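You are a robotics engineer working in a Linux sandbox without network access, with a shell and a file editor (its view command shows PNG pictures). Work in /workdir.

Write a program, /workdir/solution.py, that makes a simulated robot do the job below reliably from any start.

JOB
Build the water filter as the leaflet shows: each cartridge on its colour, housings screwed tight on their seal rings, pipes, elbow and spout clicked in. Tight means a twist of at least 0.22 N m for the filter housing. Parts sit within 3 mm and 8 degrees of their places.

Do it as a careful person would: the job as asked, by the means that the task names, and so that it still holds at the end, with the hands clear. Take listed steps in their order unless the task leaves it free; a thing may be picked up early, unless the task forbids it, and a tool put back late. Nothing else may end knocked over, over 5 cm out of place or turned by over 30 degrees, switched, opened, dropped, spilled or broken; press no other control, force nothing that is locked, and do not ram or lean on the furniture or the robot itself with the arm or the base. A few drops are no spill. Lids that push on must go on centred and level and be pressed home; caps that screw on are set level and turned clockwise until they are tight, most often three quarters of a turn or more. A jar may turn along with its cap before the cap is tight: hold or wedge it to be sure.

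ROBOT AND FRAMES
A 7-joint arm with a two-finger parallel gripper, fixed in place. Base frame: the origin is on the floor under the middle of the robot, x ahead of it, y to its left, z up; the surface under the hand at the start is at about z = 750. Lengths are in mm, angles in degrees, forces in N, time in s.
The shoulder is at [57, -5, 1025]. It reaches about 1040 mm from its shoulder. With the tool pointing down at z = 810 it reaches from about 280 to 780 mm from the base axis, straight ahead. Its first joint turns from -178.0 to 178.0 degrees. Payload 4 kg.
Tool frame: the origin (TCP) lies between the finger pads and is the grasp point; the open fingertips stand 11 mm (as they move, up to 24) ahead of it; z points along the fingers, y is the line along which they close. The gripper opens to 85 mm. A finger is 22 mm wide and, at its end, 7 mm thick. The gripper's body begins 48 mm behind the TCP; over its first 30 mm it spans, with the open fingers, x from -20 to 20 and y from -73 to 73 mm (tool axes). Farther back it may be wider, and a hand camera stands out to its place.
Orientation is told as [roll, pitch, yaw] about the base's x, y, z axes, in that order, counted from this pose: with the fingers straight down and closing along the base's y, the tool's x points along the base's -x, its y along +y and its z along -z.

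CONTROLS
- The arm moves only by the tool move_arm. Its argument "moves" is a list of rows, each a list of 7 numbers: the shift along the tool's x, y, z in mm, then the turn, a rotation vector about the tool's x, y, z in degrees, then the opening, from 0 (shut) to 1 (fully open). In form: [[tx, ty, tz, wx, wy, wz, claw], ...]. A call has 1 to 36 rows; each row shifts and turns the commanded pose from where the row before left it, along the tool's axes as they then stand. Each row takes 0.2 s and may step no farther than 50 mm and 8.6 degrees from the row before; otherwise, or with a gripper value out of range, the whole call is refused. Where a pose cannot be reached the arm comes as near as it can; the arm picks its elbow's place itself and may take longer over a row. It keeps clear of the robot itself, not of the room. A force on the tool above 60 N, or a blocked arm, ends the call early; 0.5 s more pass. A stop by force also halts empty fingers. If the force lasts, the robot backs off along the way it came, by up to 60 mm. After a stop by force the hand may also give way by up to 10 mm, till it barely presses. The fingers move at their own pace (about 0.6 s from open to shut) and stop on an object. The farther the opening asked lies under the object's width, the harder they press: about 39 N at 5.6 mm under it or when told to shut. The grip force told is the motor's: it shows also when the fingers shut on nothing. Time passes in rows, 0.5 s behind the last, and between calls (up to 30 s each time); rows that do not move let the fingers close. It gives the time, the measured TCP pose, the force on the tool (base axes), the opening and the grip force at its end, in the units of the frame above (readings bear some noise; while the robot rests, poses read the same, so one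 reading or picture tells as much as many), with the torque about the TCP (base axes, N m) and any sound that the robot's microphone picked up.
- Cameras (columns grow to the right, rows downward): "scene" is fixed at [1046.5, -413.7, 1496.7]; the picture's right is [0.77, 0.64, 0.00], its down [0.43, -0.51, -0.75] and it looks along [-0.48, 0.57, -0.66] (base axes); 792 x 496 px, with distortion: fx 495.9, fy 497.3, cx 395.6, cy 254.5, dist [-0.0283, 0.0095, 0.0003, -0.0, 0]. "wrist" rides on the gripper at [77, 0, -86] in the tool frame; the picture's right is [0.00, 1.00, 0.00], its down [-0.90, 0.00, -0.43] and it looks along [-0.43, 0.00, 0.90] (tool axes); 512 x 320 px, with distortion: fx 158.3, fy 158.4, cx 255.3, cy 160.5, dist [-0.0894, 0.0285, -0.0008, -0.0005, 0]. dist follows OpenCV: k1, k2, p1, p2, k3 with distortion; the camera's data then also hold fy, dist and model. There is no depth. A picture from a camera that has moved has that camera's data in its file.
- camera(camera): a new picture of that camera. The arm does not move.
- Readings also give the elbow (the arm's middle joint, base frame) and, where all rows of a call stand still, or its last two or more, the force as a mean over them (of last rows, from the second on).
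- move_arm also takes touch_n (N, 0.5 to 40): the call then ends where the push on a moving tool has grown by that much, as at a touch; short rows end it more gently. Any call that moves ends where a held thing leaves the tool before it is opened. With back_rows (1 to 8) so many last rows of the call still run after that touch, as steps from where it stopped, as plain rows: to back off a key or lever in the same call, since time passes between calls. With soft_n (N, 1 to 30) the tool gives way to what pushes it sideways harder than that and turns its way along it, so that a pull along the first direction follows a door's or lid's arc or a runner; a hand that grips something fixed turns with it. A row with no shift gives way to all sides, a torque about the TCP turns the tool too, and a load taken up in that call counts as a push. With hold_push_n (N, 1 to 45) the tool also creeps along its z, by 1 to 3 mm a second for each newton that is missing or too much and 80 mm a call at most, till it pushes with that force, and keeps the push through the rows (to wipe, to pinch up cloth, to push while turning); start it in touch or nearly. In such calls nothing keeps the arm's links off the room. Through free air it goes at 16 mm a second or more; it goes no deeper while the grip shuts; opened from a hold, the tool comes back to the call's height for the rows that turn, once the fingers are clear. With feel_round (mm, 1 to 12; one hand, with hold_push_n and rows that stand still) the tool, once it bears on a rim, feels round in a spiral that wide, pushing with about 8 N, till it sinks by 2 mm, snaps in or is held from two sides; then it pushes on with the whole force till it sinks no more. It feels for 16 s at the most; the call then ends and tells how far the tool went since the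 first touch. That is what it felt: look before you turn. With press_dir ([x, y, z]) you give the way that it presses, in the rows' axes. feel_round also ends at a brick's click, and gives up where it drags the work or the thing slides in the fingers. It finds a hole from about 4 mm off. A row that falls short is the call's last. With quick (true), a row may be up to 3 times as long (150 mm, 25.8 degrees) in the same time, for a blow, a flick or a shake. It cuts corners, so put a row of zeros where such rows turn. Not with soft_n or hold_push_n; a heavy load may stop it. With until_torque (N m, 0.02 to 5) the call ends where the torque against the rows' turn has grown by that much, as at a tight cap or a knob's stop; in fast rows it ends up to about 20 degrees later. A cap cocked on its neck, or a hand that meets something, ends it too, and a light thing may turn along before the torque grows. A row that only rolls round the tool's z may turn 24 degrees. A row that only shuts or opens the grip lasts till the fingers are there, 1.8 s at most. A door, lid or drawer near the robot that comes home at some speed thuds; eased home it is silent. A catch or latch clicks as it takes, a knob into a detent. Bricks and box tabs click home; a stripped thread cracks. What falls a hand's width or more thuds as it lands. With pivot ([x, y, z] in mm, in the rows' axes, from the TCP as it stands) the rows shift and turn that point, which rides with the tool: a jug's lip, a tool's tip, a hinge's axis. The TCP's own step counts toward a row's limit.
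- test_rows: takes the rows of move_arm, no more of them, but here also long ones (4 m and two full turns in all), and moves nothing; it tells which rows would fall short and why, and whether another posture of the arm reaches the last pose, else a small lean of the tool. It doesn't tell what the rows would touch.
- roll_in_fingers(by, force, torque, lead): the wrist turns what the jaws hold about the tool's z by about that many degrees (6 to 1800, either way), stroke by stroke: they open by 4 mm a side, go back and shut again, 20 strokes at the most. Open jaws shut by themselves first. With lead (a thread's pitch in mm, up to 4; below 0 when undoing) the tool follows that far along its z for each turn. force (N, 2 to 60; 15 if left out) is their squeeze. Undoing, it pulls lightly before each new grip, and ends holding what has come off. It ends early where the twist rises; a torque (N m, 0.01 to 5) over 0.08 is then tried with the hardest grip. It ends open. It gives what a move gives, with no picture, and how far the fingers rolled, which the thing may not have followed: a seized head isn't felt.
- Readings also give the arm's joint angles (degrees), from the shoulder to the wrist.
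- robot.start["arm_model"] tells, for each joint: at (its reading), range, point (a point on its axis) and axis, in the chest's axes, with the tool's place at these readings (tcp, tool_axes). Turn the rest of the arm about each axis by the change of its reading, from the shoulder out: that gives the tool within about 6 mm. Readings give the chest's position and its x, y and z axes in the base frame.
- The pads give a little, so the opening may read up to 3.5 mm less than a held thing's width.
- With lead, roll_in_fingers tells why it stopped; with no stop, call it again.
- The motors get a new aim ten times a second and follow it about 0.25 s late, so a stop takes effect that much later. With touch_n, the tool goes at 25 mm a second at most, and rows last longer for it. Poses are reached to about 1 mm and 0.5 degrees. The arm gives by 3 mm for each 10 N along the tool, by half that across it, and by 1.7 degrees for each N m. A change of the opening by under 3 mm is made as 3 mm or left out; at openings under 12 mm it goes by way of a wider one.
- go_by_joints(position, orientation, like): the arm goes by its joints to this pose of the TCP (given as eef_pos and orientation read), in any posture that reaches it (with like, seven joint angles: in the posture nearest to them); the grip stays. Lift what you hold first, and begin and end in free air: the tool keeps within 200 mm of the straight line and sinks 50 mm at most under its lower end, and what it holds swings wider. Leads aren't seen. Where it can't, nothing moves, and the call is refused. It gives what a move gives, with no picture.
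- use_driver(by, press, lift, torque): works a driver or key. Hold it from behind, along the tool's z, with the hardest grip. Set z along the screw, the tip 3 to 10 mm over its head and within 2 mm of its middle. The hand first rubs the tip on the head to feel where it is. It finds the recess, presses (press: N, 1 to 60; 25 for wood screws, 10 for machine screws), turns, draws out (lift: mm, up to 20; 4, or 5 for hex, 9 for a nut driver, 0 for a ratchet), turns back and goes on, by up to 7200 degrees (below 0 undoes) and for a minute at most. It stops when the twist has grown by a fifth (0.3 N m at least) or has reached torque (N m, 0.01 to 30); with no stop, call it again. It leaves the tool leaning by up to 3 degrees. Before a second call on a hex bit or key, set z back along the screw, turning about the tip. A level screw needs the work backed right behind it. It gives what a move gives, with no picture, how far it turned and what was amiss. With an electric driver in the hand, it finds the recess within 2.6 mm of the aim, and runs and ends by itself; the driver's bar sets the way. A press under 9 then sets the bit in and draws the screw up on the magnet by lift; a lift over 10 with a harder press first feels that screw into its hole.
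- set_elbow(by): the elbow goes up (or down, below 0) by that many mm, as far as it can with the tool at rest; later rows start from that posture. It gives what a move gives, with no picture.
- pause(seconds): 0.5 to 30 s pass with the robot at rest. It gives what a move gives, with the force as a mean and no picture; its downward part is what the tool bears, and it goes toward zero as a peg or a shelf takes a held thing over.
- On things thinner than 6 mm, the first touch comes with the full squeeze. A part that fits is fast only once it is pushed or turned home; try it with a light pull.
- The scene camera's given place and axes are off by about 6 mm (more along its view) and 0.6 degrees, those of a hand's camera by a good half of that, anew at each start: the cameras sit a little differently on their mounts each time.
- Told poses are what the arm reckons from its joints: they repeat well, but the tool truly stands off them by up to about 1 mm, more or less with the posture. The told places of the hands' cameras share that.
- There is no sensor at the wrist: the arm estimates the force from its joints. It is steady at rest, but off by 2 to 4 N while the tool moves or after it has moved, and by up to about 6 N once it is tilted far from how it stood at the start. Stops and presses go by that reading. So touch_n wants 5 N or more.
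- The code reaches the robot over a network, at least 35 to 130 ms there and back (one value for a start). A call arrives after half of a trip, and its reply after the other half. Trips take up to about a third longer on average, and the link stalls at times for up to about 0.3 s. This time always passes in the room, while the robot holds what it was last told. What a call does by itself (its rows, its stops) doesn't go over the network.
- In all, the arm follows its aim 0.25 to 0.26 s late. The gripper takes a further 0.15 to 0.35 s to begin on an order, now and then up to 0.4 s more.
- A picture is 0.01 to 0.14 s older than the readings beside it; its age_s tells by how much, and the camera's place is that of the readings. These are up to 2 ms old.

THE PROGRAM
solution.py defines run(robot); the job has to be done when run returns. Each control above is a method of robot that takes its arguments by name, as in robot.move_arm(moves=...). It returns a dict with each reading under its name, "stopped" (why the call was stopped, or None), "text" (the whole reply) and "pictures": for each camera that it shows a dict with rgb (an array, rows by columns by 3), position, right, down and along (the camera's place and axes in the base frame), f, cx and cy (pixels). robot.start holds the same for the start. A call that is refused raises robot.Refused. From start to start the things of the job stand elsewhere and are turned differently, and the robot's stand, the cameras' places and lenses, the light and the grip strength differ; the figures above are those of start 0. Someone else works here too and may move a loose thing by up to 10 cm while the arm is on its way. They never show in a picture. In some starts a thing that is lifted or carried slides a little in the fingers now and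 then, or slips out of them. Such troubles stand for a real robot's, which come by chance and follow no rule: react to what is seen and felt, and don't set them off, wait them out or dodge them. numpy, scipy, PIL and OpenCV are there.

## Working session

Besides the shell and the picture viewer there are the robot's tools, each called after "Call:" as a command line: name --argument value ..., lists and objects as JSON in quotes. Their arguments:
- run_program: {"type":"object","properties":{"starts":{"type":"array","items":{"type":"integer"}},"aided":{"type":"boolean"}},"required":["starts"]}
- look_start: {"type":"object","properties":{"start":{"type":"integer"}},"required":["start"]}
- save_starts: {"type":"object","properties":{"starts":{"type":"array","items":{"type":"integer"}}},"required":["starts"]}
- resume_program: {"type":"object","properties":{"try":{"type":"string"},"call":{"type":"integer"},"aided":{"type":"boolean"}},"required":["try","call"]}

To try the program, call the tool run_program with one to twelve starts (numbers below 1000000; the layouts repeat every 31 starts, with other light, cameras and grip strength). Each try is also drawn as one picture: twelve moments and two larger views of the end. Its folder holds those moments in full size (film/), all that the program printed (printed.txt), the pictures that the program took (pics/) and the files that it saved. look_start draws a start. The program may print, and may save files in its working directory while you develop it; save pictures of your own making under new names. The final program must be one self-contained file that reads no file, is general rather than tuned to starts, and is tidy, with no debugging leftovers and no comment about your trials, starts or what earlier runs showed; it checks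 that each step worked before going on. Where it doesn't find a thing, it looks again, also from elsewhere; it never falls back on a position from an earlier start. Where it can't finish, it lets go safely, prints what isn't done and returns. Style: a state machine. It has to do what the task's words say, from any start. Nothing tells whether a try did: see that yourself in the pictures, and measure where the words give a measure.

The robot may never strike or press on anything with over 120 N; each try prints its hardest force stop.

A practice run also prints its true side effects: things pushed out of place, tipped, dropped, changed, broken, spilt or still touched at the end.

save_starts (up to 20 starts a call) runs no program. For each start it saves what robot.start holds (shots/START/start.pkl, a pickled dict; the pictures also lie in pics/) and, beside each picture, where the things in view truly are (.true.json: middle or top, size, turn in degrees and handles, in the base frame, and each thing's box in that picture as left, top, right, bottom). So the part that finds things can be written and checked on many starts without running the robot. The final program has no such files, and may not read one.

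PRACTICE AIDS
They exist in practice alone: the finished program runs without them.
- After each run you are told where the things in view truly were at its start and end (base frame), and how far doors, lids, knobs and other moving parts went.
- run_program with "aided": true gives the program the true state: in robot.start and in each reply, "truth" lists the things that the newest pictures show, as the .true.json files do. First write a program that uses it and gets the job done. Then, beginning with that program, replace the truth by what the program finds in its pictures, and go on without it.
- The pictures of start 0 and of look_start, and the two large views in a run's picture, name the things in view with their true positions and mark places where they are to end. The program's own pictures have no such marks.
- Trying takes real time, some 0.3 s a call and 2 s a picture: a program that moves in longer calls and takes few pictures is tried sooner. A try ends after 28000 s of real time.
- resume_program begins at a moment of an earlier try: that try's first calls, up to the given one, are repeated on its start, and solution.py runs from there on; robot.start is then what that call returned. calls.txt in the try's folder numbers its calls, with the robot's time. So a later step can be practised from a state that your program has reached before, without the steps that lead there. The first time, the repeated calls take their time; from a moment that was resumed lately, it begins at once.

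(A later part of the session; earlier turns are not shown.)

```bash
cd /workdir && cat src/a_head.py src/b_shape.py src/c_parts.py
```

```text
"""Build the three-stage water filter of the leaflet.

The hand camera finds every part by its colours and its shape, and measures it again in the fingers.
A state machine takes the parts in the leaflet's order: pipes, elbow, seal rings, cartridges, housings, spout.
Lengths are in mm, angles in degrees, forces in N. A pose is a 4 x 4 matrix in the robot's base frame.
"""
from collections import namedtuple
from copy import copy
from dataclasses import dataclass, field
from enum import Enum, auto
from itertools import combinations, permutations, product, takewhile

import cv2
import numpy as np
from scipy.optimize import least_squares
from scipy.spatial import KDTree
from scipy.spatial.transform import Rotation

cv2.setNumThreads(1)

# ---------------------------------------------------------------------------------------------- poses

X, Y, Z = np.eye(3)


def unit(v):
    v = np.asarray(v, float)
    return v / np.maximum(np.linalg.norm(v, axis=-1, keepdims=True), 1e-9)


def pose(rotation=np.eye(3), position=(0, 0, 0)):
    out = np.eye(4)
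    out[:3, :3], out[:3, 3] = rotation, position
    return out


def shift(x, y=None, z=None):
    return pose(position=x if y is None else (x, y, z))


def turn(axis, angle):
    return pose(Rotation.from_rotvec(unit(axis) * angle, degrees=True).as_matrix())


def twist(six):
    """The pose given by a shift and a rotation vector."""
    return pose(cv2.Rodrigues(np.radians(six[3:6]))[0], six[:3])


def untwist(T):
    return np.r_[T[:3, 3], Rotation.from_matrix(T[:3, :3]).as_rotvec(degrees=True)]


def inverse(T):
    return pose(T[:3, :3].T, -T[:3, :3].T @ T[:3, 3])


def apply(T, points):
    return np.asarray(points, float) @ T[:3, :3].T + T[:3, 3]


def about(point, T):
    """The motion T, carried out about a point instead of the origin."""
    return shift(point) @ T @ shift(-np.asarray(point, float))


def angle_between(a, b):
    return float(np.degrees(np.arccos(np.clip(unit(a) @ unit(b), -1, 1))))


def aligning(a, b):
    """The smallest turn that takes direction a to direction b."""
    axis = np.cross(a, b)
    return turn(axis if np.linalg.norm(axis) > 1e-9 else np.cross(a, [0.6, 0.48, 0.64]), angle_between(a, b))


def bearing(v):
    return float(np.degrees(np.arctan2(v[1], v[0])))


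def heading(angle):
    return np.array([np.cos(np.radians(angle)), np.sin(np.radians(angle)), 0.0])


def wrap(angle):
    return (angle + 180) % 360 - 180


def ramp(value, zero, one):
    return np.clip((value - zero) / (one - zero), 0, 1)


# ---------------------------------------------------------------------------------------------- shapes

WHITE, PALE, GREY, BLACK, CHROME, BLUE, GREEN, RED, SLATE, GROUND, SHADE, CLEAR = range(12)
NOTHING = -1

Rod = namedtuple('Rod', 'start end radius colour bore', defaults=[0.0])


def post(low, high, radius, colour, bore=0.0, at=(0, 0)):
    return Rod((*at, low), (*at, high), radius, colour, bore)


class Shape:
    """A solid made of coloured rods and tubes; blocks are points on further convex pieces, which only take up room."""

    def __init__(self, rods, blocks=(), backdrop=NOTHING):
        self.rods, self.backdrop = rods, backdrop
        self.start = np.array([rod.start for rod in rods], float)
        span = np.array([rod.end for rod in rods], float) - self.start
        self.length, self.axis = np.linalg.norm(span, axis=1), unit(span)
        self.radius, self.colour, self.bore = (np.array(column) for column in list(zip(*rods))[2:])
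        self.pieces = [self.mantle(i, 4.0) for i in range(len(rods))] + list(blocks)
        self.skin = np.vstack(self.pieces)
        self.middle = (self.skin.min(0) + self.skin.max(0)) / 2
        self.reach = np.linalg.norm(self.skin - self.middle, axis=1).max()

    def circle(self, index, radius, spacing):
        """Radial directions round a rod, about `spacing` apart at that radius."""
        axis = self.axis[index]
        u = unit(np.cross(axis, X if abs(axis[0]) < 0.9 else Y))
        angles = np.linspace(0, 2 * np.pi, 4 * max(2, round(np.pi * radius / spacing / 2)), endpoint=False)
        return np.outer(np.cos(angles), u) + np.outer(np.sin(angles), np.cross(axis, u))

    def mantle(self, index, spacing):
        """Points on a rod's surface."""
        rod = self.rods[index]
        line = np.linspace(rod.start, rod.end, 2 + int(self.length[index] / spacing / 1.5))
        points = [line[:, None] + rod.radius * self.circle(index, rod.radius, spacing)]
        for radius in np.arange(rod.radius - spacing, rod.bore - 1, -spacing):
            points.append(line[[0, -1], None] + radius * self.circle(index, radius, spacing))
        return np.vstack([ring.reshape(-1, 3) for ring in points])

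    def distance(self, points):
        """The distance of points from the solid; negative inside."""
        offset = np.asarray(points)[:, None] - self.start
        along = np.einsum('nmk,mk->nm', offset, self.axis)
        radial = np.sqrt(np.maximum(np.einsum('nmk,nmk->nm', offset, offset) - along ** 2, 0))
        across = np.maximum(radial - self.radius, np.where(self.bore > 0, self.bore - radial, -np.inf))
        beyond = np.maximum(-along, along - self.length)
        outside = np.hypot(np.maximum(across, 0), np.maximum(beyond, 0))
        return (outside + np.minimum(np.maximum(across, beyond), 0)).min(1)

    def cast(self, eye, rays):
        """How far unit rays from the eye go until they hit, and the colour that they hit."""
        offset = eye - self.start
        height = np.einsum('mk,mk->m', offset, self.axis)
        offset = offset - height[:, None] * self.axis
        climb = rays @ self.axis.T
        climb = np.where(np.abs(climb) < 1e-6, 1e-6, climb)
        ends = -height / climb, (self.length - height) / climb
        square = np.maximum(1 - climb ** 2, 1e-9)
        nearest = -(rays @ offset.T) / square
        miss = np.einsum('mk,mk->m', offset, offset) - nearest ** 2 * square

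        def crossing(radius):
            half = np.sqrt(np.maximum(radius ** 2 - miss, 0) / square)
            return nearest - half, nearest + half

        (near, far), (bore_near, bore_far) = crossing(self.radius), crossing(self.bore)
        enter, leave = np.maximum(near, np.minimum(*ends)), np.minimum(far, np.maximum(*ends))
        hollow = (self.bore > 0) & (enter > bore_near) & (enter < bore_far)
        enter = np.where(hollow, bore_far, enter)
        enter = np.where((enter < leave) & (enter > 0), enter, np.inf)
        rows, first = np.arange(len(rays)), enter.argmin(1)
        depth = enter[rows, first]
        colour = np.where(hollow[rows, first], SHADE, self.colour[first])
        return depth, np.where(np.isfinite(depth), colour, self.backdrop)

    def contours(self, eye, spacing):
        """Points on the rods' rims and flanks as seen from the eye, with tangents and the rods' colours."""
        points, tangents, colours = [], [], []

        def add(new, tangent, colour):
            points.append(new)
            tangents.append(np.broadcast_to(tangent, new.shape))
            colours.append(np.full(len(new), colour))

        for i, rod in enumerate(self.rods):
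            start, axis, length = self.start[i], self.axis[i], self.length[i]
            for radius in (rod.radius, rod.bore) if rod.bore else (rod.radius,):
                ring = self.circle(i, radius, spacing)
                for along in (0, length):
                    add(start + along * axis + radius * ring, np.cross(axis, ring), rod.colour)
            toward = (eye - start) - axis * ((eye - start) @ axis)
            cosine = rod.radius / max(np.linalg.norm(toward), 1e-6)
            if cosine < 1:
                count = max(1, round(length * np.linalg.norm(toward) / np.linalg.norm(eye - start) / spacing))
                line = start + np.outer((np.arange(count) + 0.5) / count * length, axis)
                for side in (-1, 1):
                    out = unit(toward) * cosine + side * np.cross(axis, unit(toward)) * np.sqrt(1 - cosine ** 2)
                    add(line + rod.radius * out, axis, rod.colour)
        return np.vstack(points), np.vstack(tangents), np.concatenate(colours)


def lattice(xs, ys, zs):
    return np.stack(np.meshgrid(xs, ys, zs, indexing='ij'), -1).reshape(-1, 3).astype(float)


def outline(half_x, half_y, z, spacing):
    """Points round a level rectangle."""
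    xs, ys = (np.linspace(-half, half, 2 + int(2 * half / spacing)) for half in (half_x, half_y))
    return np.vstack([lattice(xs, [-half_y, half_y], [z]), lattice([-half_x, half_x], ys[1:-1], [z])])


# ---------------------------------------------------------------------------------------------- the kit

TABLE_Z, TRAY_Z = 749.7, 754.7

# The base's frame lies under its middle, with x from IN to OUT and the sockets on the -y side.
DECK, SOCKET_TOP, NECK_TOP = 36.0, 50.0, 53.0
BASE_HALF = np.array([155.0, 64.0])
PIPE_SEATS, INLET, OUTLET = ((-42.5, -42), (42.5, -42)), (-132, -42), (132, -42)
NECKS = ((-85, 22), (0, 22), (85, 22))
STEM, STEM_RADIUS = 11.7, 4.2

PORTS = ([post(DECK, SOCKET_TOP, 8.6, BLUE, 4.6, (x + dx, y)) for x, y in PIPE_SEATS for dx in (-20, 20)]
         + [post(DECK, SOCKET_TOP, 8.5, GREY, 4.9, at) for at in (INLET, OUTLET)]
         + [post(DECK, NECK_TOP, 23.5, WHITE, 20.1, at) for at in NECKS])
BASE = Shape(PORTS + [post(DECK, DECK + 0.1, port.bore, SHADE, at=port.start[:2]) for port in PORTS], backdrop=WHITE,
             blocks=[np.vstack([lattice(np.linspace(-155, 155, 45), np.linspace(-64, 64, 19), [DECK])]
                               + [outline(*BASE_HALF, z, 7) for z in (0, 9, 18, 27)])])

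# The tray's frame lies on its floor, with the rails for the rings on the -y side.
TRAY_HALF, RAIL_TOP = np.array([370.0, 160.0]), 9.4
TRAY = Shape([post(0, 11, 8.5, SLATE, 4.8, at) for at in ((-245, 115), (-205, 115), (-245, 45), (-205, 45), (-305, 95))]
             + [post(0, 36, 13.5, SLATE, 10.5, (315, 125))]
             + [Rod((x - 31, y, 7), (x + 31, y, 7), 2, SLATE) for x in (-95, 0, 95) for y in (-104, -72)]
             + [Rod((-368, y, 4), (368, y, 4), 3, SLATE) for y in (-158, 158)]
             + [Rod((x, -158, 4), (x, 158, 4), 3, SLATE) for x in (-368, 368)])

# The leaflet's frame lies on the table under the middle of its lower edge; it leans back toward +y.
LEAFLET_HALF, LEAFLET_LENGTH, LEAFLET_LEAN = 210.0, 297.0, turn(X, -27)
LEAFLET = apply(LEAFLET_LEAN, lattice(np.linspace(-LEAFLET_HALF, LEAFLET_HALF, 43), [0], np.linspace(0, LEAFLET_LENGTH, 31)))
LEAFLET_STAND = lattice(np.linspace(-150, 150, 16), np.linspace(20, 190, 10), [3])

# Each part's frame lies at its lowest point, with z up as it is mounted.
PIPE = Shape([rod for x in (-20, 20) for rod in (post(0, STEM, STEM_RADIUS, PALE, at=(x, 0)),
                                                post(STEM, 34, 7.9, PALE, at=(x, 0)), post(34, 37, 6.6, PALE, at=(x, 0)))]
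             + [Rod((-13, 0, 29.2), (13, 0, 29.2), 6.2, BLUE)])
ELBOW = Shape([post(0, STEM, STEM_RADIUS, GREY), post(STEM, 34, 7.9, GREY), post(34, 37, 6.6, GREY),
               Rod((0, 0, 29), (-25.5, 0, 29), 7, GREY), Rod((-25.5, 0, 29), (-29, 0, 29), 7.9, RED)])
HOOK = [(0, 25 * np.cos(a) - 25, 113.5 + 25 * np.sin(a)) for a in np.linspace(0, np.pi, 9)] + [(0, -50, 107.5)]
SPOUT = Shape([post(0, 12, STEM_RADIUS, CHROME), post(12, 39, 8.6, CHROME), post(39, 113.5, 4.6, CHROME)]
              + [Rod(start, end, 4.6, CHROME) for start, end in zip(HOOK, HOOK[1:])])
RING = Shape([post(0.4, 4.6, 29, RED, 24.3)])
SEDIMENT, CARBON, MINERAL = (Shape([post(0, 99, 19.3, colour, 4.6)]) for colour in (PALE, BLACK, GREEN))
HOUSING = Shape([post(0, 8, 27.6, BLUE, 24.5), post(8, 99.5, 26.8, CLEAR, 24.5), post(99.5, 103.5, 27.4, BLUE),
                 post(103.5, 127, 16.9, BLUE)])
```

```bash
cd /workdir && cat src/d_view.py src/d_w_search.py src/e_hand.py
```

```text
# ---------------------------------------------------------------------------------------------- pictures

TRAY_TINT, WOOD_TINT = np.array([-0.215, 0.215, -0.60]), np.array([0.095, -0.30, -0.32])


def tints(rgb):
    """Per pixel: log red/green, log blue/green and log brightness."""
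    logs = np.log(cv2.GaussianBlur(rgb.astype(np.float32), (0, 0), 0.6) + 4)
    return np.dstack([logs[..., 0] - logs[..., 1], logs[..., 2] - logs[..., 1], logs.mean(2)])


def white_point(tint):
    """The tint that white has in a picture, judged by the tray and the table; None if neither shows."""
    pixels = tint[::2, ::2].reshape(-1, 3)
    pixels = pixels[pixels[:, 2] > 3.6]
    guesses, counts = [], []
    for known in (TRAY_TINT, WOOD_TINT):
        guess, near = known + [-0.04, 0.03, 0], []
        for width in (0.14, 0.1, 0.07, 0.05):
            near = pixels[np.linalg.norm(pixels[:, :2] - guess[:2], axis=1) < width]
            if len(near):
                guess = np.median(near, axis=0)
        if len(near) > 600:
            guesses.append(guess - known)
            counts.append(np.sqrt(len(near)))
    return np.average(guesses, axis=0, weights=counts) if guesses else None


class View:
    """A picture with its camera model and, per pixel, how well it matches each colour."""

    def __init__(self, picture, white=None):
        self.told = pose(np.array([picture['right'], picture['down'], picture['along']]).T, picture['position'])
        self.told[:3, :3] = Rotation.from_matrix(self.told[:3, :3]).as_matrix()
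        self.pose = self.told
        self.focus = np.array([picture['f'], picture.get('fy', picture['f'])])
        self.centre = np.array([picture['cx'], picture['cy']])
        self.lens = np.array(picture.get('dist', np.zeros(5)), float)
        self.rgb = np.array(picture['rgb'], np.uint8)
        self.free = np.ones(self.rgb.shape[:2], np.uint8)
        self.screens = []  # (shape, pose) of solids that hide what lies behind them
        tint = tints(self.rgb)
        self.white = white_point(tint)
        if self.white is None:
            self.white = np.array([-0.04, 0.03, 5.0]) if white is None else white
        elif white is not None:
            self.white = np.r_[white[:2], (white[2] + self.white[2]) / 2]
        red, blue, light = np.moveaxis(tint - self.white.astype(np.float32), 2, 0)
        hue = np.hypot(red, blue + 0.02)
        neutral = ramp(hue, 0.22, 0.12)
        slate = ramp(np.hypot(red - TRAY_TINT[0], blue - TRAY_TINT[1]), 0.14, 0.08)
        wood = ramp(np.hypot(red - WOOD_TINT[0], blue - WOOD_TINT[1]), 0.14, 0.08)
        self.match = {
            WHITE: neutral * ramp(light, -0.85, -0.45),
            PALE: neutral * ramp(light, -1.4, -1.0),
            GREY: neutral * ramp(light, -1.6, -1.3) * ramp(light, -0.15, -0.45),
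            BLACK: ramp(hue, 0.27, 0.17) * ramp(light, -0.8, -1.05),
            CHROME: np.maximum(ramp(hue, 0.24, 0.12) * ramp(light, -1.2, -0.7), ramp(light, -0.12, 0.1) * (1 - wood)),
            BLUE: ramp(blue, 0.28, 0.42),
            GREEN: ramp(red, -0.12, -0.28) * ramp(blue, 0.08, -0.08),
            RED: ramp(red, 0.14, 0.32),
            SLATE: slate,
            GROUND: np.maximum(slate, wood),
            SHADE: ramp(light, -0.1, -1.2),
        }

    def project(self, points, camera=None):
        """The pixels of points; those that the lens cannot show land far outside the picture."""
        camera = self.pose if camera is None else camera
        local = (points - camera[:3, 3]) @ camera[:3, :3]
        depth = np.maximum(local[..., 2], 1e-3)
        x, y = np.clip(local[..., 0] / depth, -3, 3), np.clip(local[..., 1] / depth, -3, 3)
        k1, k2, p1, p2, k3 = self.lens
        rr = x * x + y * y
        capped = np.minimum(rr, 3.6)
        scale = 1 + capped * (k1 + capped * (k2 + capped * k3))
        return np.stack([x * scale + 2 * p1 * x * y + p2 * (rr + 2 * x * x),
                         y * scale + 2 * p2 * x * y + p1 * (rr + 2 * y * y)], -1) * self.focus + self.centre

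    def rays(self, pixels):
        matrix = np.array([[self.focus[0], 0, self.centre[0]], [0, self.focus[1], self.centre[1]], [0, 0, 1]])
        flat = cv2.undistortPointsIter(np.reshape(pixels, (-1, 1, 2)).astype(float), matrix, self.lens, None, None,
                                       (cv2.TERM_CRITERIA_COUNT, 12, 0))[:, 0]
        return unit(np.c_[flat, np.ones(len(flat))]) @ self.pose[:3, :3].T

    @staticmethod
    def sample(image, pixels):
        """An image's values at an array (rows, columns, 2) of pixels; zero outside it."""
        return cv2.remap(image, pixels.astype(np.float32), None, cv2.INTER_LINEAR)

    def shows(self, pixels):
        return self.sample(self.free, pixels) > 0

    def without(self, pieces, screens=()):
        """The same view with the pixels left out that convex pieces (arrays of points) cover."""
        view = copy(self)
        view.free, view.screens = self.free.copy(), list(screens)
        for points in pieces:
            points = points[(points - self.pose[:3, 3]) @ self.pose[:3, 2] > 5]
            if len(points):
                outline = cv2.convexHull(np.int32(self.project(points) * 8))
                cv2.fillConvexPoly(view.free, outline, 0, shift=3)
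                cv2.polylines(view.free, [outline], True, 0, 2, shift=3)
        return view


# ---------------------------------------------------------------------------------------------- fitting

Edges = namedtuple('Edges', 'view points pixels normals weights colours sought')
Fit = namedtuple('Fit', 'pose support sought')  # support: the share of the sought edges that was found in place


def visible_contours(view, shape, T):
    """Points where the shape's colour should end in a view: places, pixels, outward normals and colours."""
    eye = apply(inverse(T), view.pose[:3, 3])
    pixel_size = np.linalg.norm(eye - shape.middle) / view.focus[0]
    points, tangents, colours = shape.contours(eye, max(2.0 * pixel_size, shape.reach / 40))
    depth = np.linalg.norm(points - eye, axis=1)
    aside = unit(np.cross(tangents, points - eye)) * (depth / view.focus[0])[:, None]
    probes = [shape.cast(eye, unit(points + step * aside - eye))[1] for step in (-1.5, -0.4, 0.4, 1.5)]
    keep = (probes[0] == probes[1]) & (probes[2] == probes[3]) & (probes[1] != probes[2])
    keep &= shape.cast(eye, unit(points - eye))[0] > depth - 3
    for (screen, place), step in product(view.screens, (-1.5, 1.5)):
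        relative = inverse(place) @ T
        keep &= screen.cast(apply(relative, eye), unit(points + step * aside - eye) @ relative[:3, :3].T)[0] > depth - 1.5
    flip = probes[2] == colours
    keep &= (flip | (probes[1] == colours)) & (colours < SHADE)
    beyond = np.where(flip, probes[1], probes[2])[keep]
    aside = np.where(flip[:, None], -aside, aside)[keep]
    points, tangents, colours = points[keep], tangents[keep], colours[keep]
    world = apply(T, points)
    pixels = view.project(world)
    along = unit(view.project(apply(T, points + 0.1 * tangents)) - pixels)
    normals = along[:, ::-1] * [1, -1]
    normals *= np.sign(((view.project(apply(T, points + aside)) - pixels) * normals).sum(1))[:, None]
    keep = np.ones(len(points), bool)
    if len(points):
        keep = view.shows(pixels[:, None] + normals[:, None] * [[-2], [2]]).all(1)
    return points[keep], pixels[keep], normals[keep], colours[keep], beyond[keep]


def find_edges(view, shape, T, reach):
    """Search across the shape's expected contours, up to `reach` pixels, for the true ones."""
    points, pixels, normals, colours, beyond = visible_contours(view, shape, T)
    if not len(points):
        return Edges(view, points, pixels, normals, np.zeros(0), colours, colours)
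    steps = np.arange(-2 * reach - 6, 2 * reach + 7) / 2
    lines = pixels[:, None] + steps[None, :, None] * normals[:, None]
    along = normals[:, None, ::-1] * [1, -1]
    image = view.rgb.astype(np.float32) / np.exp(view.white[2])
    if CHROME in shape.colour:
        image *= 0.55 / (image.mean(2, keepdims=True) + 0.02)  # highlights would outshine the true edges
    profile = sum(view.sample(image, lines + side * along) for side in (-0.8, 0, 0.8)) / 3
    change = np.zeros_like(profile)
    change[:, 1:-1] = profile[:, 2:] - profile[:, :-2]
    grey = change.mean(2, keepdims=True)
    slope = np.sqrt(grey[..., 0] ** 2 + 4 * ((change - grey) ** 2).sum(2))
    inside = np.zeros(lines.shape[:2], np.float32)
    for colour in np.unique(colours):
        inside[colours == colour] = view.sample(view.match[colour], lines[colours == colour])
    if (beyond == SHADE).any():
        inside[beyond == SHADE] = 1 - view.sample(view.match[SHADE], lines[beyond == SHADE])
    drop = cv2.filter2D(inside, -1, np.array([[1, 1, 1, 1, 0, 0, 0, -1, -1, -1, -1]], np.float32) / 4)
    score = np.sqrt(slope) * np.maximum(drop, 0) * view.shows(lines) * (np.abs(steps) <= reach)
    best = (score * np.exp(-0.5 * (steps / reach) ** 2)).argmax(1)
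    rows = np.arange(len(points))
    best = np.clip(best, 3, len(steps) - 4)
    strength = score[rows, best]
    best += slope[rows[:, None], best[:, None] + np.arange(-2, 3)].argmax(1) - 2
    before, peak, after = (slope[rows, best + k] for k in (-1, 0, 1))
    offset = steps[best] + 0.25 * np.clip((before - after) / np.minimum(before - 2 * peak + after, -1e-6), -1, 1)
    weights = ramp(strength, 0.02, 0.15)
    seen = weights > 0
    found = pixels + offset[:, None] * normals
    return Edges(view, points[seen], found[seen], normals[seen], weights[seen], colours[seen], colours)


def edge_errors(edges, T, camera=None):
    return ((edges.view.project(apply(T, edges.points), camera) - edges.pixels) * edges.normals).sum(1)


def softened(errors, scale):
    """Errors whose squares grow only slowly beyond `scale`, so that false edges count little."""
    return np.sign(errors) * scale * np.sqrt(np.log1p((errors / scale) ** 2))


def fit_pose(shape, guess, views, slack, reaches=(6, 5, 4, 3, 2, 2), frame=None, nudge=np.zeros(6)):
    """Fit a shape to its edges in the views.

    slack tells how far the pose is expected to differ from the guess: shifts along and turns about the axes of
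    `frame` (by default level, at the shape's middle). The search begins `nudge` away from the guess.
    """
    frame = shift(apply(guess, shape.middle)) if frame is None else frame
    relative, slack = inverse(frame) @ guess, np.r_[slack, 0.15]
    state = np.r_[nudge, 0.0]  # the last entry is how much wider than the shape its picture is, in pixels
    found = []

    def errors(state):
        T = frame @ twist(state) @ relative
        return np.concatenate([edge_errors(edges, T) + state[6] for edges in found])

    for reach in reaches:
        found = [find_edges(view, shape, frame @ twist(state) @ relative, reach) for view in views]
        weights = np.concatenate([edges.weights for edges in found])
        if len(weights) < 6:
            return Fit(guess, 0.0, sum(len(edges.sought) for edges in found))
        for _ in range(3):
            now = errors(state)
            slopes = np.array([(errors(state + step) - now) / 0.05 for step in 0.05 * np.eye(7)]).T
            trust = weights / (1 + (now / (0.25 * reach)) ** 2) / 0.6 ** 2
            stiffness = (slopes.T * trust) @ slopes + np.diag(slack ** -2.0)
            state = state - np.linalg.solve(stiffness, (slopes.T * trust) @ now + state / slack ** 2)
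    agreeing = np.bincount(np.concatenate([edges.colours for edges in found]),
                           np.sqrt(weights) * (np.abs(errors(state)) < 1.0), CLEAR)
    sought = np.bincount(np.concatenate([edges.sought for edges in found]), minlength=CLEAR)
    overall = agreeing.sum() / sought.sum()
    weakest = ((agreeing + 3 * overall) / (sought + 3)).min()
    return Fit(frame @ twist(state) @ relative, float(np.sqrt(overall * weakest)), int(sought.sum()))


# ---------------------------------------------------------------------------------------------- searching

Marks = namedtuple('Marks', 'points colour wanted')
Guess = namedtuple('Guess', 'score pose')


class Evidence:
    """How well the views agree that a colour is at the places of a level grid, at any height."""

    LEVEL, COARSE = 6.0, 4

    def __init__(self, views, centre, half, step=3.0):
        self.views, self.step = views, step
        self.cells = int(np.ceil(2 * half / step / self.COARSE))
        self.size = self.cells * self.COARSE
        self.corner = np.asarray(centre)[:2] - step * (self.size - 1) / 2
        self.known = {}

    def layer(self, colour, level):
        if (colour, level) not in self.known:
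            ticks = (np.arange(self.cells) * self.COARSE + (self.COARSE - 1) / 2) * self.step
            points = lattice(ticks + self.corner[0], ticks + self.corner[1], [level * self.LEVEL]).reshape(self.cells, -1, 3)
            total, weight = np.zeros((2, self.size, self.size), np.float32)
            for view in self.views:
                nearness = (300 / np.linalg.norm(points - view.pose[:3, 3], axis=2)) ** 4
                fine = cv2.resize(np.dstack([view.project(points), nearness]).astype(np.float32), (self.size, self.size))
                trust = fine[..., 2] * view.shows(fine[..., :2])
                total += trust * view.sample(view.match[colour], fine[..., :2])
                weight += trust
            self.known[colour, level] = total / np.maximum(weight, 1e-6)
        return self.known[colour, level]

    def scores(self, pattern, yaw):
        """How well a pattern of marks, turned by yaw, fits with its origin at each place of the grid."""
        score = np.ones((self.size, self.size), np.float32)
        for marks in pattern:
            total = np.zeros_like(score)
            points = apply(turn(Z, yaw), marks.points) / [self.step, self.step, self.LEVEL]
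            for i, j, level in np.rint(points).astype(int):
                to, source = (tuple(slice(max(0, k), max(0, self.size + min(0, k))) for k in (sign * i, sign * j)) for sign in (-1, 1))
                total[to] += self.layer(marks.colour, level)[source]
            score *= total / len(points) if marks.wanted else 1 - total / len(points)
        return score

    def search(self, pattern, yaws, count=1, apart=20.0):
        """The best guesses, some way apart, for the pattern's pose."""
        best, best_yaw = np.zeros((2, self.size, self.size), np.float32)
        for yaw in yaws:
            score = self.scores(pattern, yaw)
            best_yaw[score > best] = yaw
            best = np.maximum(best, score)
        guesses = []
        for _ in range(count):
            i, j = np.unravel_index(best.argmax(), best.shape)
            place = shift(*(self.corner + self.step * np.array([i, j])), 0) @ turn(Z, best_yaw[i, j])
            guesses.append(Guess(float(best[i, j]), place))
            cv2.circle(best, (int(j), int(i)), int(apart / self.step), 0, -1)
        return guesses


def thinned(points, count):
    """A few of the points, spread out evenly."""
    chosen, gap = [], np.linalg.norm(points - points.mean(0), axis=1)
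    for _ in range(min(count, len(points))):
        chosen.append(points[gap.argmax()])
        gap = np.minimum(gap, np.linalg.norm(points - chosen[-1], axis=1)) if len(chosen) > 1 else np.linalg.norm(points - chosen[0], axis=1)
    return np.array(chosen)


def pattern_of(shape, rest, around):
    """Marks for a shape that rests in a pose: its colours within it, and another colour round it."""
    cores = {}
    for i, rod in enumerate(shape.rods):
        line = np.linspace(rod.start, rod.end, 3 + 2 * int(shape.length[i] / 8))[1:-1]
        if rod.radius > 12:
            middle = (rod.radius + rod.bore) / 2 if rod.bore else 0.7 * rod.radius
            line = (line[:, None] + middle * shape.circle(i, middle, 10)).reshape(-1, 3)
        if rod.colour != CLEAR and not (rod.bore and CLEAR in shape.colour):
            cores.setdefault(rod.colour, []).append(apply(rest, line))
    pattern = [Marks(thinned(np.vstack(lines), 20), colour, True) for colour, lines in cores.items()]
    main = max(pattern, key=lambda marks: len(marks.points))
    ticks = np.arange(-shape.reach - 15, shape.reach + 15, 2.0)
    plane = lattice(ticks, ticks, [np.median(main.points[:, 2])])
    gap = KDTree(apply(rest, shape.skin)[:, :2]).query(plane[:, :2])[0]
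    outside = shape.distance(apply(inverse(rest), plane)) > 0
    return pattern + [Marks(thinned(plane[(gap > 8) & (gap < 11) & outside], 20), around, True)]


def resting(shape, orientation, floor):
    """The shape's pose when it rests in an orientation on a floor, with its middle over the origin."""
    lowest = apply(orientation, shape.skin)[:, 2].min()
    return shift(*-apply(orientation, shape.middle)[:2], floor - lowest) @ orientation


def best_views(views, point, count):
    """The nearest views that show a point."""
    showing = [view for view in views if view.shows(view.project(np.array([[point]]))).all()]
    return sorted(showing, key=lambda view: np.linalg.norm(view.pose[:3, 3] - point))[:count]


# ---------------------------------------------------------------------------------------------- the hand

FULL_WIDTH = 85.0


def fingertip(width):
    """How far the fingertips stand ahead of the TCP: the fingers swing forward as they close."""
    return 11 + 0.95 * (np.sqrt(57.15 ** 2 - (width / 2 - 4.9) ** 2) - 43.04)


def finger_boxes(width):
    """Boxes (lowest corner, highest corner) round both fingers in the tool frame; the pads come first."""
    half, tip = width / 2, fingertip(width)
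    boxes = []
    for x, inner, outer, back, front in (
            (11, half, half + 7.5, tip - 20, tip),
            (11, half, half + 12, tip - 38, tip - 20),
            (14, half + 2, half + 22, tip - 46, tip - 34),
            (20, half + 2, half + 32, tip - 60, tip - 42),
            (20, min(half + 2, 0.5 * half + 6), max(half + 32, 58 + 0.3 * half), -95, tip - 60)):
        boxes += [((-x, inner, back), (x, outer, front)), ((-x, -outer, back), (x, -inner, front))]
    return np.array(boxes)


BODY_BOXES = np.array([
    ((-22, -38, -100), (22, 38, -60)),       # palm
    ((-40, -42, -150), (40, 42, -96)),       # gripper housing
    ((-47, -47, -340), (47, 47, -140)),      # wrist
    ((60, -22, -122), (100, 22, -78)),       # hand camera
    ((30, -15, -140), (80, 15, -102)),       # its bracket
    ((30, -48, -200), (90, 48, -143)),       # sensor head on the wrist
    ((-60, -26, -140), (-30, 26, -88)),      # block opposite the camera
], float)


def hand_boxes(width):
    return np.vstack([finger_boxes(width), BODY_BOXES])


BOX_MARGINS = np.repeat([1.0, 2.0, 3.0, 4.0, 5.0, 8.0], [2, 2, 2, 2, 2, len(BODY_BOXES)])


def box_corners(boxes):
    picks = np.array([[i, j, k] for i in (0, 1) for j in (0, 1) for k in (0, 1)])
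    return boxes[:, picks, np.arange(3)]


def box_distance(boxes, points):
    """The distance from each box to the nearest of the points; negative if one is inside."""
    if not len(points):
        return np.full(len(boxes), np.inf)
    gap = np.maximum(boxes[:, None, 0] - points, points - boxes[:, None, 1])
    return (np.linalg.norm(np.maximum(gap, 0), axis=2) + np.minimum(gap.max(2), 0)).min(1)


def mask_hand(view, tool, width):
    """Mark the pixels that the hand covers."""
    view.free[:] = 1
    for corners in box_corners(np.vstack([finger_boxes(width), BODY_BOXES[:1]])):
        points = np.vstack([(corners[:, None] * (1 - k) + corners * k).reshape(-1, 3) for k in (0, 0.25, 0.5)])
        outline = cv2.convexHull(np.int32(view.project(apply(tool, points)) * 8))
        cv2.fillConvexPoly(view.free, outline, 0, shift=3)
    view.free = cv2.erode(view.free, np.ones((3, 3), np.uint8))
```

```bash
cd /workdir && cat src/f_arm.py src/g_kinds.py
```

```text
# ---------------------------------------------------------------------------------------------- the arm

POINTING_DOWN = np.diag([-1.0, 1.0, -1.0])
ROWS_PER_CALL = 36
SWIVELS = np.array([0, 15, -15, 30, -30, 45, -45, 60, -60])


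class Trouble(Exception):
    """A step did not go as planned; the state machine decides what to do next."""


def spin(axis, angles):
    """Rotation matrices about one coordinate axis."""
    angles = np.radians(np.atleast_1d(angles))
    i, j = (axis + 1) % 3, (axis + 2) % 3
    out = np.zeros((len(angles), 3, 3))
    out[:, axis, axis] = 1
    out[:, i, i] = out[:, j, j] = np.cos(angles)
    out[:, j, i], out[:, i, j] = np.sin(angles), -np.sin(angles)
    return out


class Kinematics:
    """The arm as a ball-jointed shoulder, an elbow and a ball-jointed wrist; good to about 2 degrees."""

    def __init__(self, start):
        model = start['arm_model']
        points = np.array(model['point'])
        self.shoulder = np.array(start['chest position']) + [*points[0, :2], points[1, 2]]
        self.upper, self.fore, self.hand = np.linalg.norm(np.diff([*points[1::2], model['tcp']], axis=0), axis=1)
        self.low, self.high = np.array(model['range']).T
        self.span = self.upper + self.fore - 8

    def stretch(self, T):
        """How far the wrist is from the shoulder."""
        return np.linalg.norm(T[..., :3, 3] - self.hand * T[..., :3, 2] - self.shoulder, axis=-1)

    def within_reach(self, T):
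        """The pose, drawn in level toward the robot as far as the arm's length and its wrist's range demand."""
        wrist = T[:3, 3] - self.hand * T[:3, 2] - self.shoulder
        allowed = np.sqrt(max((self.span - 5) ** 2 - wrist[2] ** 2, 0))
        inward = -heading(bearing(wrist))
        drawn = [shift((max(0.0, np.hypot(*wrist[:2]) - allowed) + more) * inward) @ T for more in range(0, 180, 30)]
        return next((each for each in drawn if self.postures(each)[1].any()), drawn[0])

    def postures(self, T):
        """Joint angles for a pose, one row for each swivel of the elbow; and which rows are within range."""
        distance = self.stretch(T)
        if not 250 < distance < self.span:
            return np.zeros((len(SWIVELS), 7)), np.zeros(len(SWIVELS), bool)
        wrist = T[:3, 3] - self.hand * T[:3, 2] - self.shoulder
        line = wrist / distance
        up = unit(Z - line * line[2])
        along = (self.upper ** 2 - self.fore ** 2 + distance ** 2) / (2 * distance)
        swivel = np.radians(SWIVELS)[:, None]
        elbow = along * line + np.sqrt(self.upper ** 2 - along ** 2) * (np.cos(swivel) * up + np.sin(swivel) * np.cross(line, up))
        frame, joints = np.tile(np.eye(3), (len(SWIVELS), 1, 1)), []
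        for link, sense in ((elbow / self.upper, 1), ((wrist - elbow) / self.fore, -1), (T[:3, 2] + 0 * elbow, -1)):
            local = np.einsum('nji,nj->ni', frame, link)
            swing, bend = np.degrees(np.arctan2(local[:, 1], local[:, 0])), np.degrees(np.arccos(np.clip(local[:, 2], -1, 1)))
            joints += [sense * swing, bend]
            frame = frame @ spin(2, swing) @ spin(1, bend)
        local = T[:3, 0] @ frame
        joints = np.c_[np.transpose(joints), wrap(180 - np.degrees(np.arctan2(local[:, 1], local[:, 0])))]
        margin = np.array([10, 4, 25, 4, 25, 4, 15])
        return joints, ((joints > self.low + margin) & (joints < self.high - margin)).all(1) & (joints[:, 5] > 15)

    def solve(self, *poses):
        """Joint angles for poses that follow each other without the wrist turning over; None if there are none."""
        solved = [self.postures(T) for T in poses]
        joints, good = np.array([s[0] for s in solved]), np.array([s[1] for s in solved]).all(0)
        good &= (np.abs(np.diff(joints, axis=0)) < 120).all((0, 2))
        return joints[:, good.argmax()] if good.any() else None

    def forward(self, joints):
        """The tool's poses for rows of joint angles."""
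        q = np.atleast_2d(joints).T
        upper = spin(2, q[0]) @ spin(1, q[1])
        fore = upper @ spin(2, -q[2]) @ spin(1, q[3])
        out = np.tile(np.eye(4), (q.shape[1], 1, 1))
        out[:, :3, :3] = fore @ spin(2, -q[4]) @ spin(1, q[5]) @ spin(2, 180 - q[6])
        out[:, :3, 3] = self.shoulder + self.upper * upper[..., 2] + self.fore * fore[..., 2] + self.hand * out[:, :3, 2]
        return out


def straight(start, end, step=40.0, angle=7.5):
    """Evenly spaced poses after `start` up to `end`."""
    change = untwist(inverse(start) @ end)
    count = int(max(1, np.ceil(np.linalg.norm(change[:3]) / step), np.ceil(np.linalg.norm(change[3:]) / angle)))
    return [start @ twist(change * k / count) for k in range(1, count + 1)]


def pointing(position, azimuth, lean=0.0):
    """The tool pointing down with its camera toward a bearing, and with its fingers leaning that way."""
    return shift(position) @ turn(Z, azimuth + 180) @ pose(POINTING_DOWN) @ turn(Y, lean)


def raised(T, height):
    return shift(0, 0, height) @ T


def backed(T, distance):
    return T @ shift(0, 0, -distance)


class Arm:
    """Moves the tool through poses and keeps the latest readings."""

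    GIVE = np.array([0.12, 0.12, 0.5])  # mm by which to yield for each newton on the tool

    def __init__(self, robot):
        self.robot = robot
        self.kinematics = Kinematics(robot.start)
        self.sounds, self.opening = '', FULL_WIDTH
        self.read(robot.start)

    def read(self, reply):
        rotation = Rotation.from_euler('xyz', reply['orientation'], degrees=True).as_matrix()
        self.tool = pose(rotation @ POINTING_DOWN, reply['eef_pos'])
        self.joints = np.array(reply['joint angles'], float)
        self.force = np.array(reply.get('mean force', reply['wrist_force']), float)
        self.torque = np.array(reply['wrist_torque'], float)
        self.width, self.stopped = reply['grip_width'], reply['stopped']
        self.sounds += str(reply.get('heard', ''))

    def follow(self, poses, rest=0, **options):
        """Pass through the poses and stand still for some rows; tells whether nothing stopped the arm."""
        poses = poses + poses[-1:] * rest
        while poses:
            poses = [T for a, b in zip([self.tool, *poses], poses) for T in straight(a, b, 48, 8.4)]
            chunk, poses = poses[:ROWS_PER_CALL], poses[ROWS_PER_CALL:]
            rows = [[*untwist(inverse(a) @ b).tolist(), self.opening / FULL_WIDTH] for a, b in zip([self.tool, *chunk], chunk)]
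            self.read(self.robot.move_arm(moves=rows, **options))
            miss = untwist(inverse(chunk[-1]) @ self.tool)
            if self.stopped or np.linalg.norm(miss[:3]) > 10 or np.linalg.norm(miss[3:]) > 4:
                return False
        return True

    def move(self, target, step=40.0, rest=0, **options):
        return self.follow(straight(self.tool, target, step), rest, **options)

    def rise(self, height, **options):
        return self.move(raised(self.tool, height), **options)

    def set_opening(self, width):
        self.opening = float(np.clip(width, 0, FULL_WIDTH))
        self.follow([self.tool])

    def pause(self, seconds=0.5):
        self.read(self.robot.pause(seconds=seconds))

    def free_force(self):
        """The force that is read while the tool touches nothing."""
        self.pause()
        return self.force

    def unload(self, free):
        """Yield until the tool hardly presses."""
        for _ in range(4):
            if self.force[2] - free[2] < 3:
                return
            self.move(shift(self.GIVE * (self.force - free - Z)) @ self.tool, 4, rest=2)

    def sink(self, goal, free, firmest, until):
        """Go down in short steps, yielding sideways, until the tool is so far above the goal or pushes that hard."""
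        heard = len(self.sounds)
        for _ in range(24):
            load, left = self.force - free, goal[:3, 3] - self.tool[:3, 3]
            if -left[2] < until or load[2] > firmest or 'snap' in self.sounds[heard:]:
                break
            self.move(shift(*self.GIVE[:2] * load[:2] * (load[2] > 2.5), -3) @ self.tool, rest=2)
        return self.tool[2, 3] - goal[2, 3] < until

    def rock(self, pivot, radius):
        """Circle round and twist a little, to ease what the tool holds into an opening."""
        circle = [about(pivot, shift(radius * heading(angle)) @ turn(Z, 1.5 * heading(2 * angle)[1])) for angle in range(0, 721, 60)]
        self.follow([T @ self.tool for T in circle] + [self.tool], rest=2)

    def go_by_joints(self, target, joints):
        angles = Rotation.from_matrix(target[:3, :3] @ POINTING_DOWN).as_euler('xyz', degrees=True)
        try:
            self.read(self.robot.go_by_joints(position=target[:3, 3].tolist(), orientation=angles.tolist(), like=joints.tolist()))
        except self.robot.Refused:
            return False
        return not self.stopped


class Eye:
    """The hand camera, with the correction of its mount."""

    def __init__(self, arm):
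        self.arm = arm
        self.white = None
        self.told_mount = inverse(arm.tool) @ View(arm.robot.start['pictures']['wrist']).told
        self.correction = np.eye(4)

    @property
    def mount(self):
        return self.told_mount @ self.correction

    def look(self):
        self.arm.pause()
        view = View(self.arm.robot.camera(camera='wrist')['pictures']['wrist'], self.white)
        view.width = self.arm.width
        self.place(view)
        return view

    def place(self, view):
        view.pose, view.tool = view.told @ self.correction, view.told @ inverse(self.told_mount)
        mask_hand(view, view.tool, view.width)

    def calibrate(self, views, base):
        """Find the mount's correction and the base's pose together, from views of the base from several sides."""
        slack = np.r_[20, 20, 0.4, 0.1, 0.1, 5, 5, 5, 8, 0.6, 0.6, 0.6, np.tile([0.3] * 3 + [0.04] * 3, len(views))]
        state = np.zeros(len(slack))

        def cameras(state):
            return [view.told @ twist(state[6:12]) @ twist(own) for view, own in zip(views, state[12:].reshape(-1, 6))]

        for reach in (9, 7, 5, 4, 3, 2, 2):
            for view, camera in zip(views, cameras(state)):
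                view.pose = camera
            found = [find_edges(view, BASE, base @ twist(state), reach) for view in views]

            def errors(state):
                return np.concatenate([softened(edge_errors(edges, base @ twist(state), camera), reach / 4) * np.sqrt(edges.weights) * 2
                                       for edges, camera in zip(found, cameras(state))] + [state / slack])

            state = least_squares(errors, state, max_nfev=5, x_scale=slack).x
        self.correction = twist(state[6:12])
        for view in views:
            self.place(view)
        return base @ twist(state)


# ---------------------------------------------------------------------------------------------- kinds of parts

Grasp = namedtuple('Grasp', 'pose width opening cost')  # pose: the tool in the part's frame
Handle = namedtuple('Handle', 'point axis width endwise', defaults=[False])  # a rod, to be pinched across or by its ends
Rest = namedtuple('Rest', 'orientation period')  # a way to lie, and the yaw after which that looks the same


def pinches(closing, width, lows, tilts, depths=(11,), at=(0, 0), play=10.0, cost=0.0):
    """Grasps on an upright line of a part, closing along the bearing `closing`.

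    The pads touch the line from a height in `lows` upward and pass it by one of `depths`; the tool leans by one of
    `tilts` from straight down.
    """
    across, side = heading(closing), heading(closing + 90)
    grasps = {}
    for low, tilt, depth, roll in product(lows, tilts, depths, (1, -1)):
        sine, cosine = np.sin(np.radians(abs(tilt))), np.cos(np.radians(tilt))
        ahead = min(depth - 11 * cosine, 12 * sine)
        entry = max(-ahead * sine / max(cosine, 1e-3), (ahead * cosine - 11) / max(sine, 1e-3))
        toward = side if tilt >= 0 else -side
        approach = sine * toward - cosine * Z
        tip = np.array([*at, low - entry]) + ahead * toward
        tool = pose(np.array([np.cross(roll * across, approach), roll * across, approach]).T, tip - fingertip(width) * approach)
        grasps[low, tilt, round(ahead), roll] = Grasp(tool, width, width + play, cost + 0.25 * max(0, 9 - depth))
    return list(grasps.values())


def prods(width, height, tilts=(0, 10, -10, 20, -20, 30, -30)):
    """Ways to bear on a part from above with the lowest edges of the fingertips, which stand along its x axis."""
    tools = [shift(0, 0, height) @ pointing((0, 0, 0), azimuth, tilt) @ shift(11 * np.sign(tilt), 0, -fingertip(width))
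             for azimuth in (90, -90) for tilt in tilts]
    return [Grasp(tool, width, width, 0.0) for tool in tools]


@dataclass(eq=False)
class Kind:
    name: str
    shape: Shape
    count: int
    twins: list  # turns that leave the part looking the same
    rests: list
    grasps: list
    pushes: tuple = ()  # ways to press the part home
    handles: tuple = ()
    swivels: bool = False  # it can be turned in its socket

    def __post_init__(self):
        self.round = len(self.twins) > 2
        self.grasps = self.fitting(self.grasps)

    def fitting(self, grasps):
        """The grasps in which the open fingers clear the part."""
        return [grasp for grasp in grasps
                if box_distance(finger_boxes(grasp.opening), apply(inverse(grasp.pose), self.shape.skin)).min() > 1.5]

    def squared(self, T):
        """Of a part's twin poses, the one nearest to its listed way of lying."""
        if self.round:
            return T @ turn(Z, np.degrees(np.arctan2(-T[2, 0], T[2, 1])))
        return max((T @ twin for twin in self.twins), key=lambda each: each[2, 1])

    def nearest_rest(self, T):
        return max(self.rests, key=lambda rest: rest.orientation[2, :3] @ T[2, :3])

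    def lying(self, T, floor):
        """The pose in which the part comes to rest when it is let go at T."""
        T = self.squared(T)
        orientation = pose(T[:3, :3]) @ aligning(self.nearest_rest(T).orientation[2, :3], T[2, :3])
        return shift(*apply(T, self.shape.middle)[:2], 0) @ resting(self.shape, orientation, floor)

    def grasps_for(self, T, skews):
        """The standard grasps, and those on the handles that suit the way the part lies, skewed about the handles' axes."""
        grasps, down = [], -T[2, :3]
        for handle, sense, skew in product(self.handles, (1, -1), skews):
            if abs(down @ handle.axis) < 0.75 and not (skew and handle.endwise):
                level = unit(np.cross(down, handle.axis))
                line = sense * (level if handle.endwise else np.array(handle.axis, float))
                under = unit(down - line * (down @ line)) if not handle.endwise else unit(np.cross(handle.axis, level))
                frame = pose(np.array([np.cross(under, line), under, line]).T, handle.point) @ turn(Z, skew)
                for tilt, depth in product((35, 45, 60, 75, 90)[:5 if sense > 0 else 4], (3.5, 6.5) if skew else DEPTHS[:2]):
                    half = min(11, depth / max(np.sin(np.radians(2 * tilt)), 1e-3))
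                    pinched = pinches(0, handle.width, (-half,), (tilt,), (depth,), play=8 if skew else 10, cost=0.8 + abs(skew) / 20)
                    grasps += [grasp._replace(pose=frame @ grasp.pose) for grasp in pinched if grasp.pose[1, 0] < 0.3]
        return self.grasps + self.fitting(grasps)


def turns(count):
    return [turn(Z, 360 * k / count) for k in range(count)]


UPRIGHT = np.eye(4)
LEANS = np.arange(0, 91, 15)
BOTH_WAYS = np.arange(-90, 91, 15)
DEPTHS = (4.5, 6.5, 11)
PLAIN, SKEWED = (0,), (0, 7, -7, 14, -14, 25, -25)

PIPES = Kind('pipe', PIPE, 2, turns(2), [Rest(UPRIGHT, 180), Rest(turn(X, 90), 360)],
             pinches(0, 56, (19,), LEANS, DEPTHS) + pinches(90, 15.8, (19,), (-30, -15, 0, 15, 30), at=(20, 0), cost=5),
             prods(33, 37),
             [Handle((0, 0, 23), X, 56, True)] + [Handle((x, 0, 10), Z, 15.8) for x in (-20, 20)]
             + [Handle((x, 0, 18.5), Z, 37, True) for x in (-20, 20)])
ELBOWS = Kind('elbow', ELBOW, 1, turns(1), [Rest(turn(X, 90), 360), Rest(turn(X, -90), 360), Rest(UPRIGHT, 360)],
              pinches(90, 15.8, (19,), (-45, -30, -15, 0, 15, 30, 45))
              + pinches(0, 36.9, (20,), BOTH_WAYS, DEPTHS, at=(-10.5, 0), cost=0.3),
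              [push._replace(pose=twin @ push.pose) for push in prods(0, 37) for twin in turns(8)[:4]],
              [Handle((0, 0, 9), Z, 15.8), Handle((0, 0, 15), Z, 15.8), Handle((-21, 0, 29), X, 15),
               Handle((0, 0, 18.5), Z, 37, True), Handle((-10.5, 0, 29), X, 36.9, True)], swivels=True)
SPOUTS = Kind('spout', SPOUT, 1, turns(1), [Rest(turn(Y, 90), 360), Rest(turn(Y, -90), 360), Rest(UPRIGHT, 360)],
              pinches(90, 10, (60, 80), BOTH_WAYS, DEPTHS, play=14)
              + pinches(90, 18, (20,), BOTH_WAYS, DEPTHS, cost=0.5)
              + pinches(0, 10, (80, 100), BOTH_WAYS, play=14),
              [grasp._replace(width=0) for closing in range(0, 180, 30) for grasp in pinches(closing, 10, (44,), BOTH_WAYS, play=14)],
              [Handle((0, 0, 25), Z, 18)] + [Handle((0, 0, z), Z, 10) for z in (60, 90)]
              + [Handle(HOOK[k], unit(np.subtract(HOOK[k + 1], HOOK[k - 1])), 12) for k in range(1, 8)], swivels=True)
RINGS = Kind('seal ring', RING, 3, turns(24), [Rest(UPRIGHT, 1)],
             pinches(0, 6.8, (1.5,), (0,), at=(26.65, 0), play=14)
             + pinches(0, 6.8, (2.0,), (-12, 12), (6,), at=(26.65, 0), play=14, cost=2),
             prods(50.5, 5, (0, 10, -10, 20, -20)))
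CARTRIDGES = [Kind(name, shape, 1, turns(24), [Rest(UPRIGHT, 1), Rest(turn(X, 90), 180)],
                   pinches(0, 38.6, (75,), LEANS, play=14) + pinches(0, 38.6, (45,), (75, 90), play=14))
              for name, shape in (('sediment cartridge', SEDIMENT), ('carbon cartridge', CARBON), ('mineral cartridge', MINERAL))]
HOUSINGS = Kind('housing', HOUSING, 3, turns(24), [Rest(UPRIGHT, 1), Rest(turn(X, 90), 360)],
                pinches(0, 33.8, (109,), (0, 10, 20), play=14) + pinches(0, 33.8, (112,), (30, 38, 45, 52, 60), play=14)
                + pinches(0, 53.6, (60,), (75, 90), play=14, cost=1))
KINDS = [HOUSINGS, *CARTRIDGES, RINGS, PIPES, ELBOWS, SPOUTS]
```

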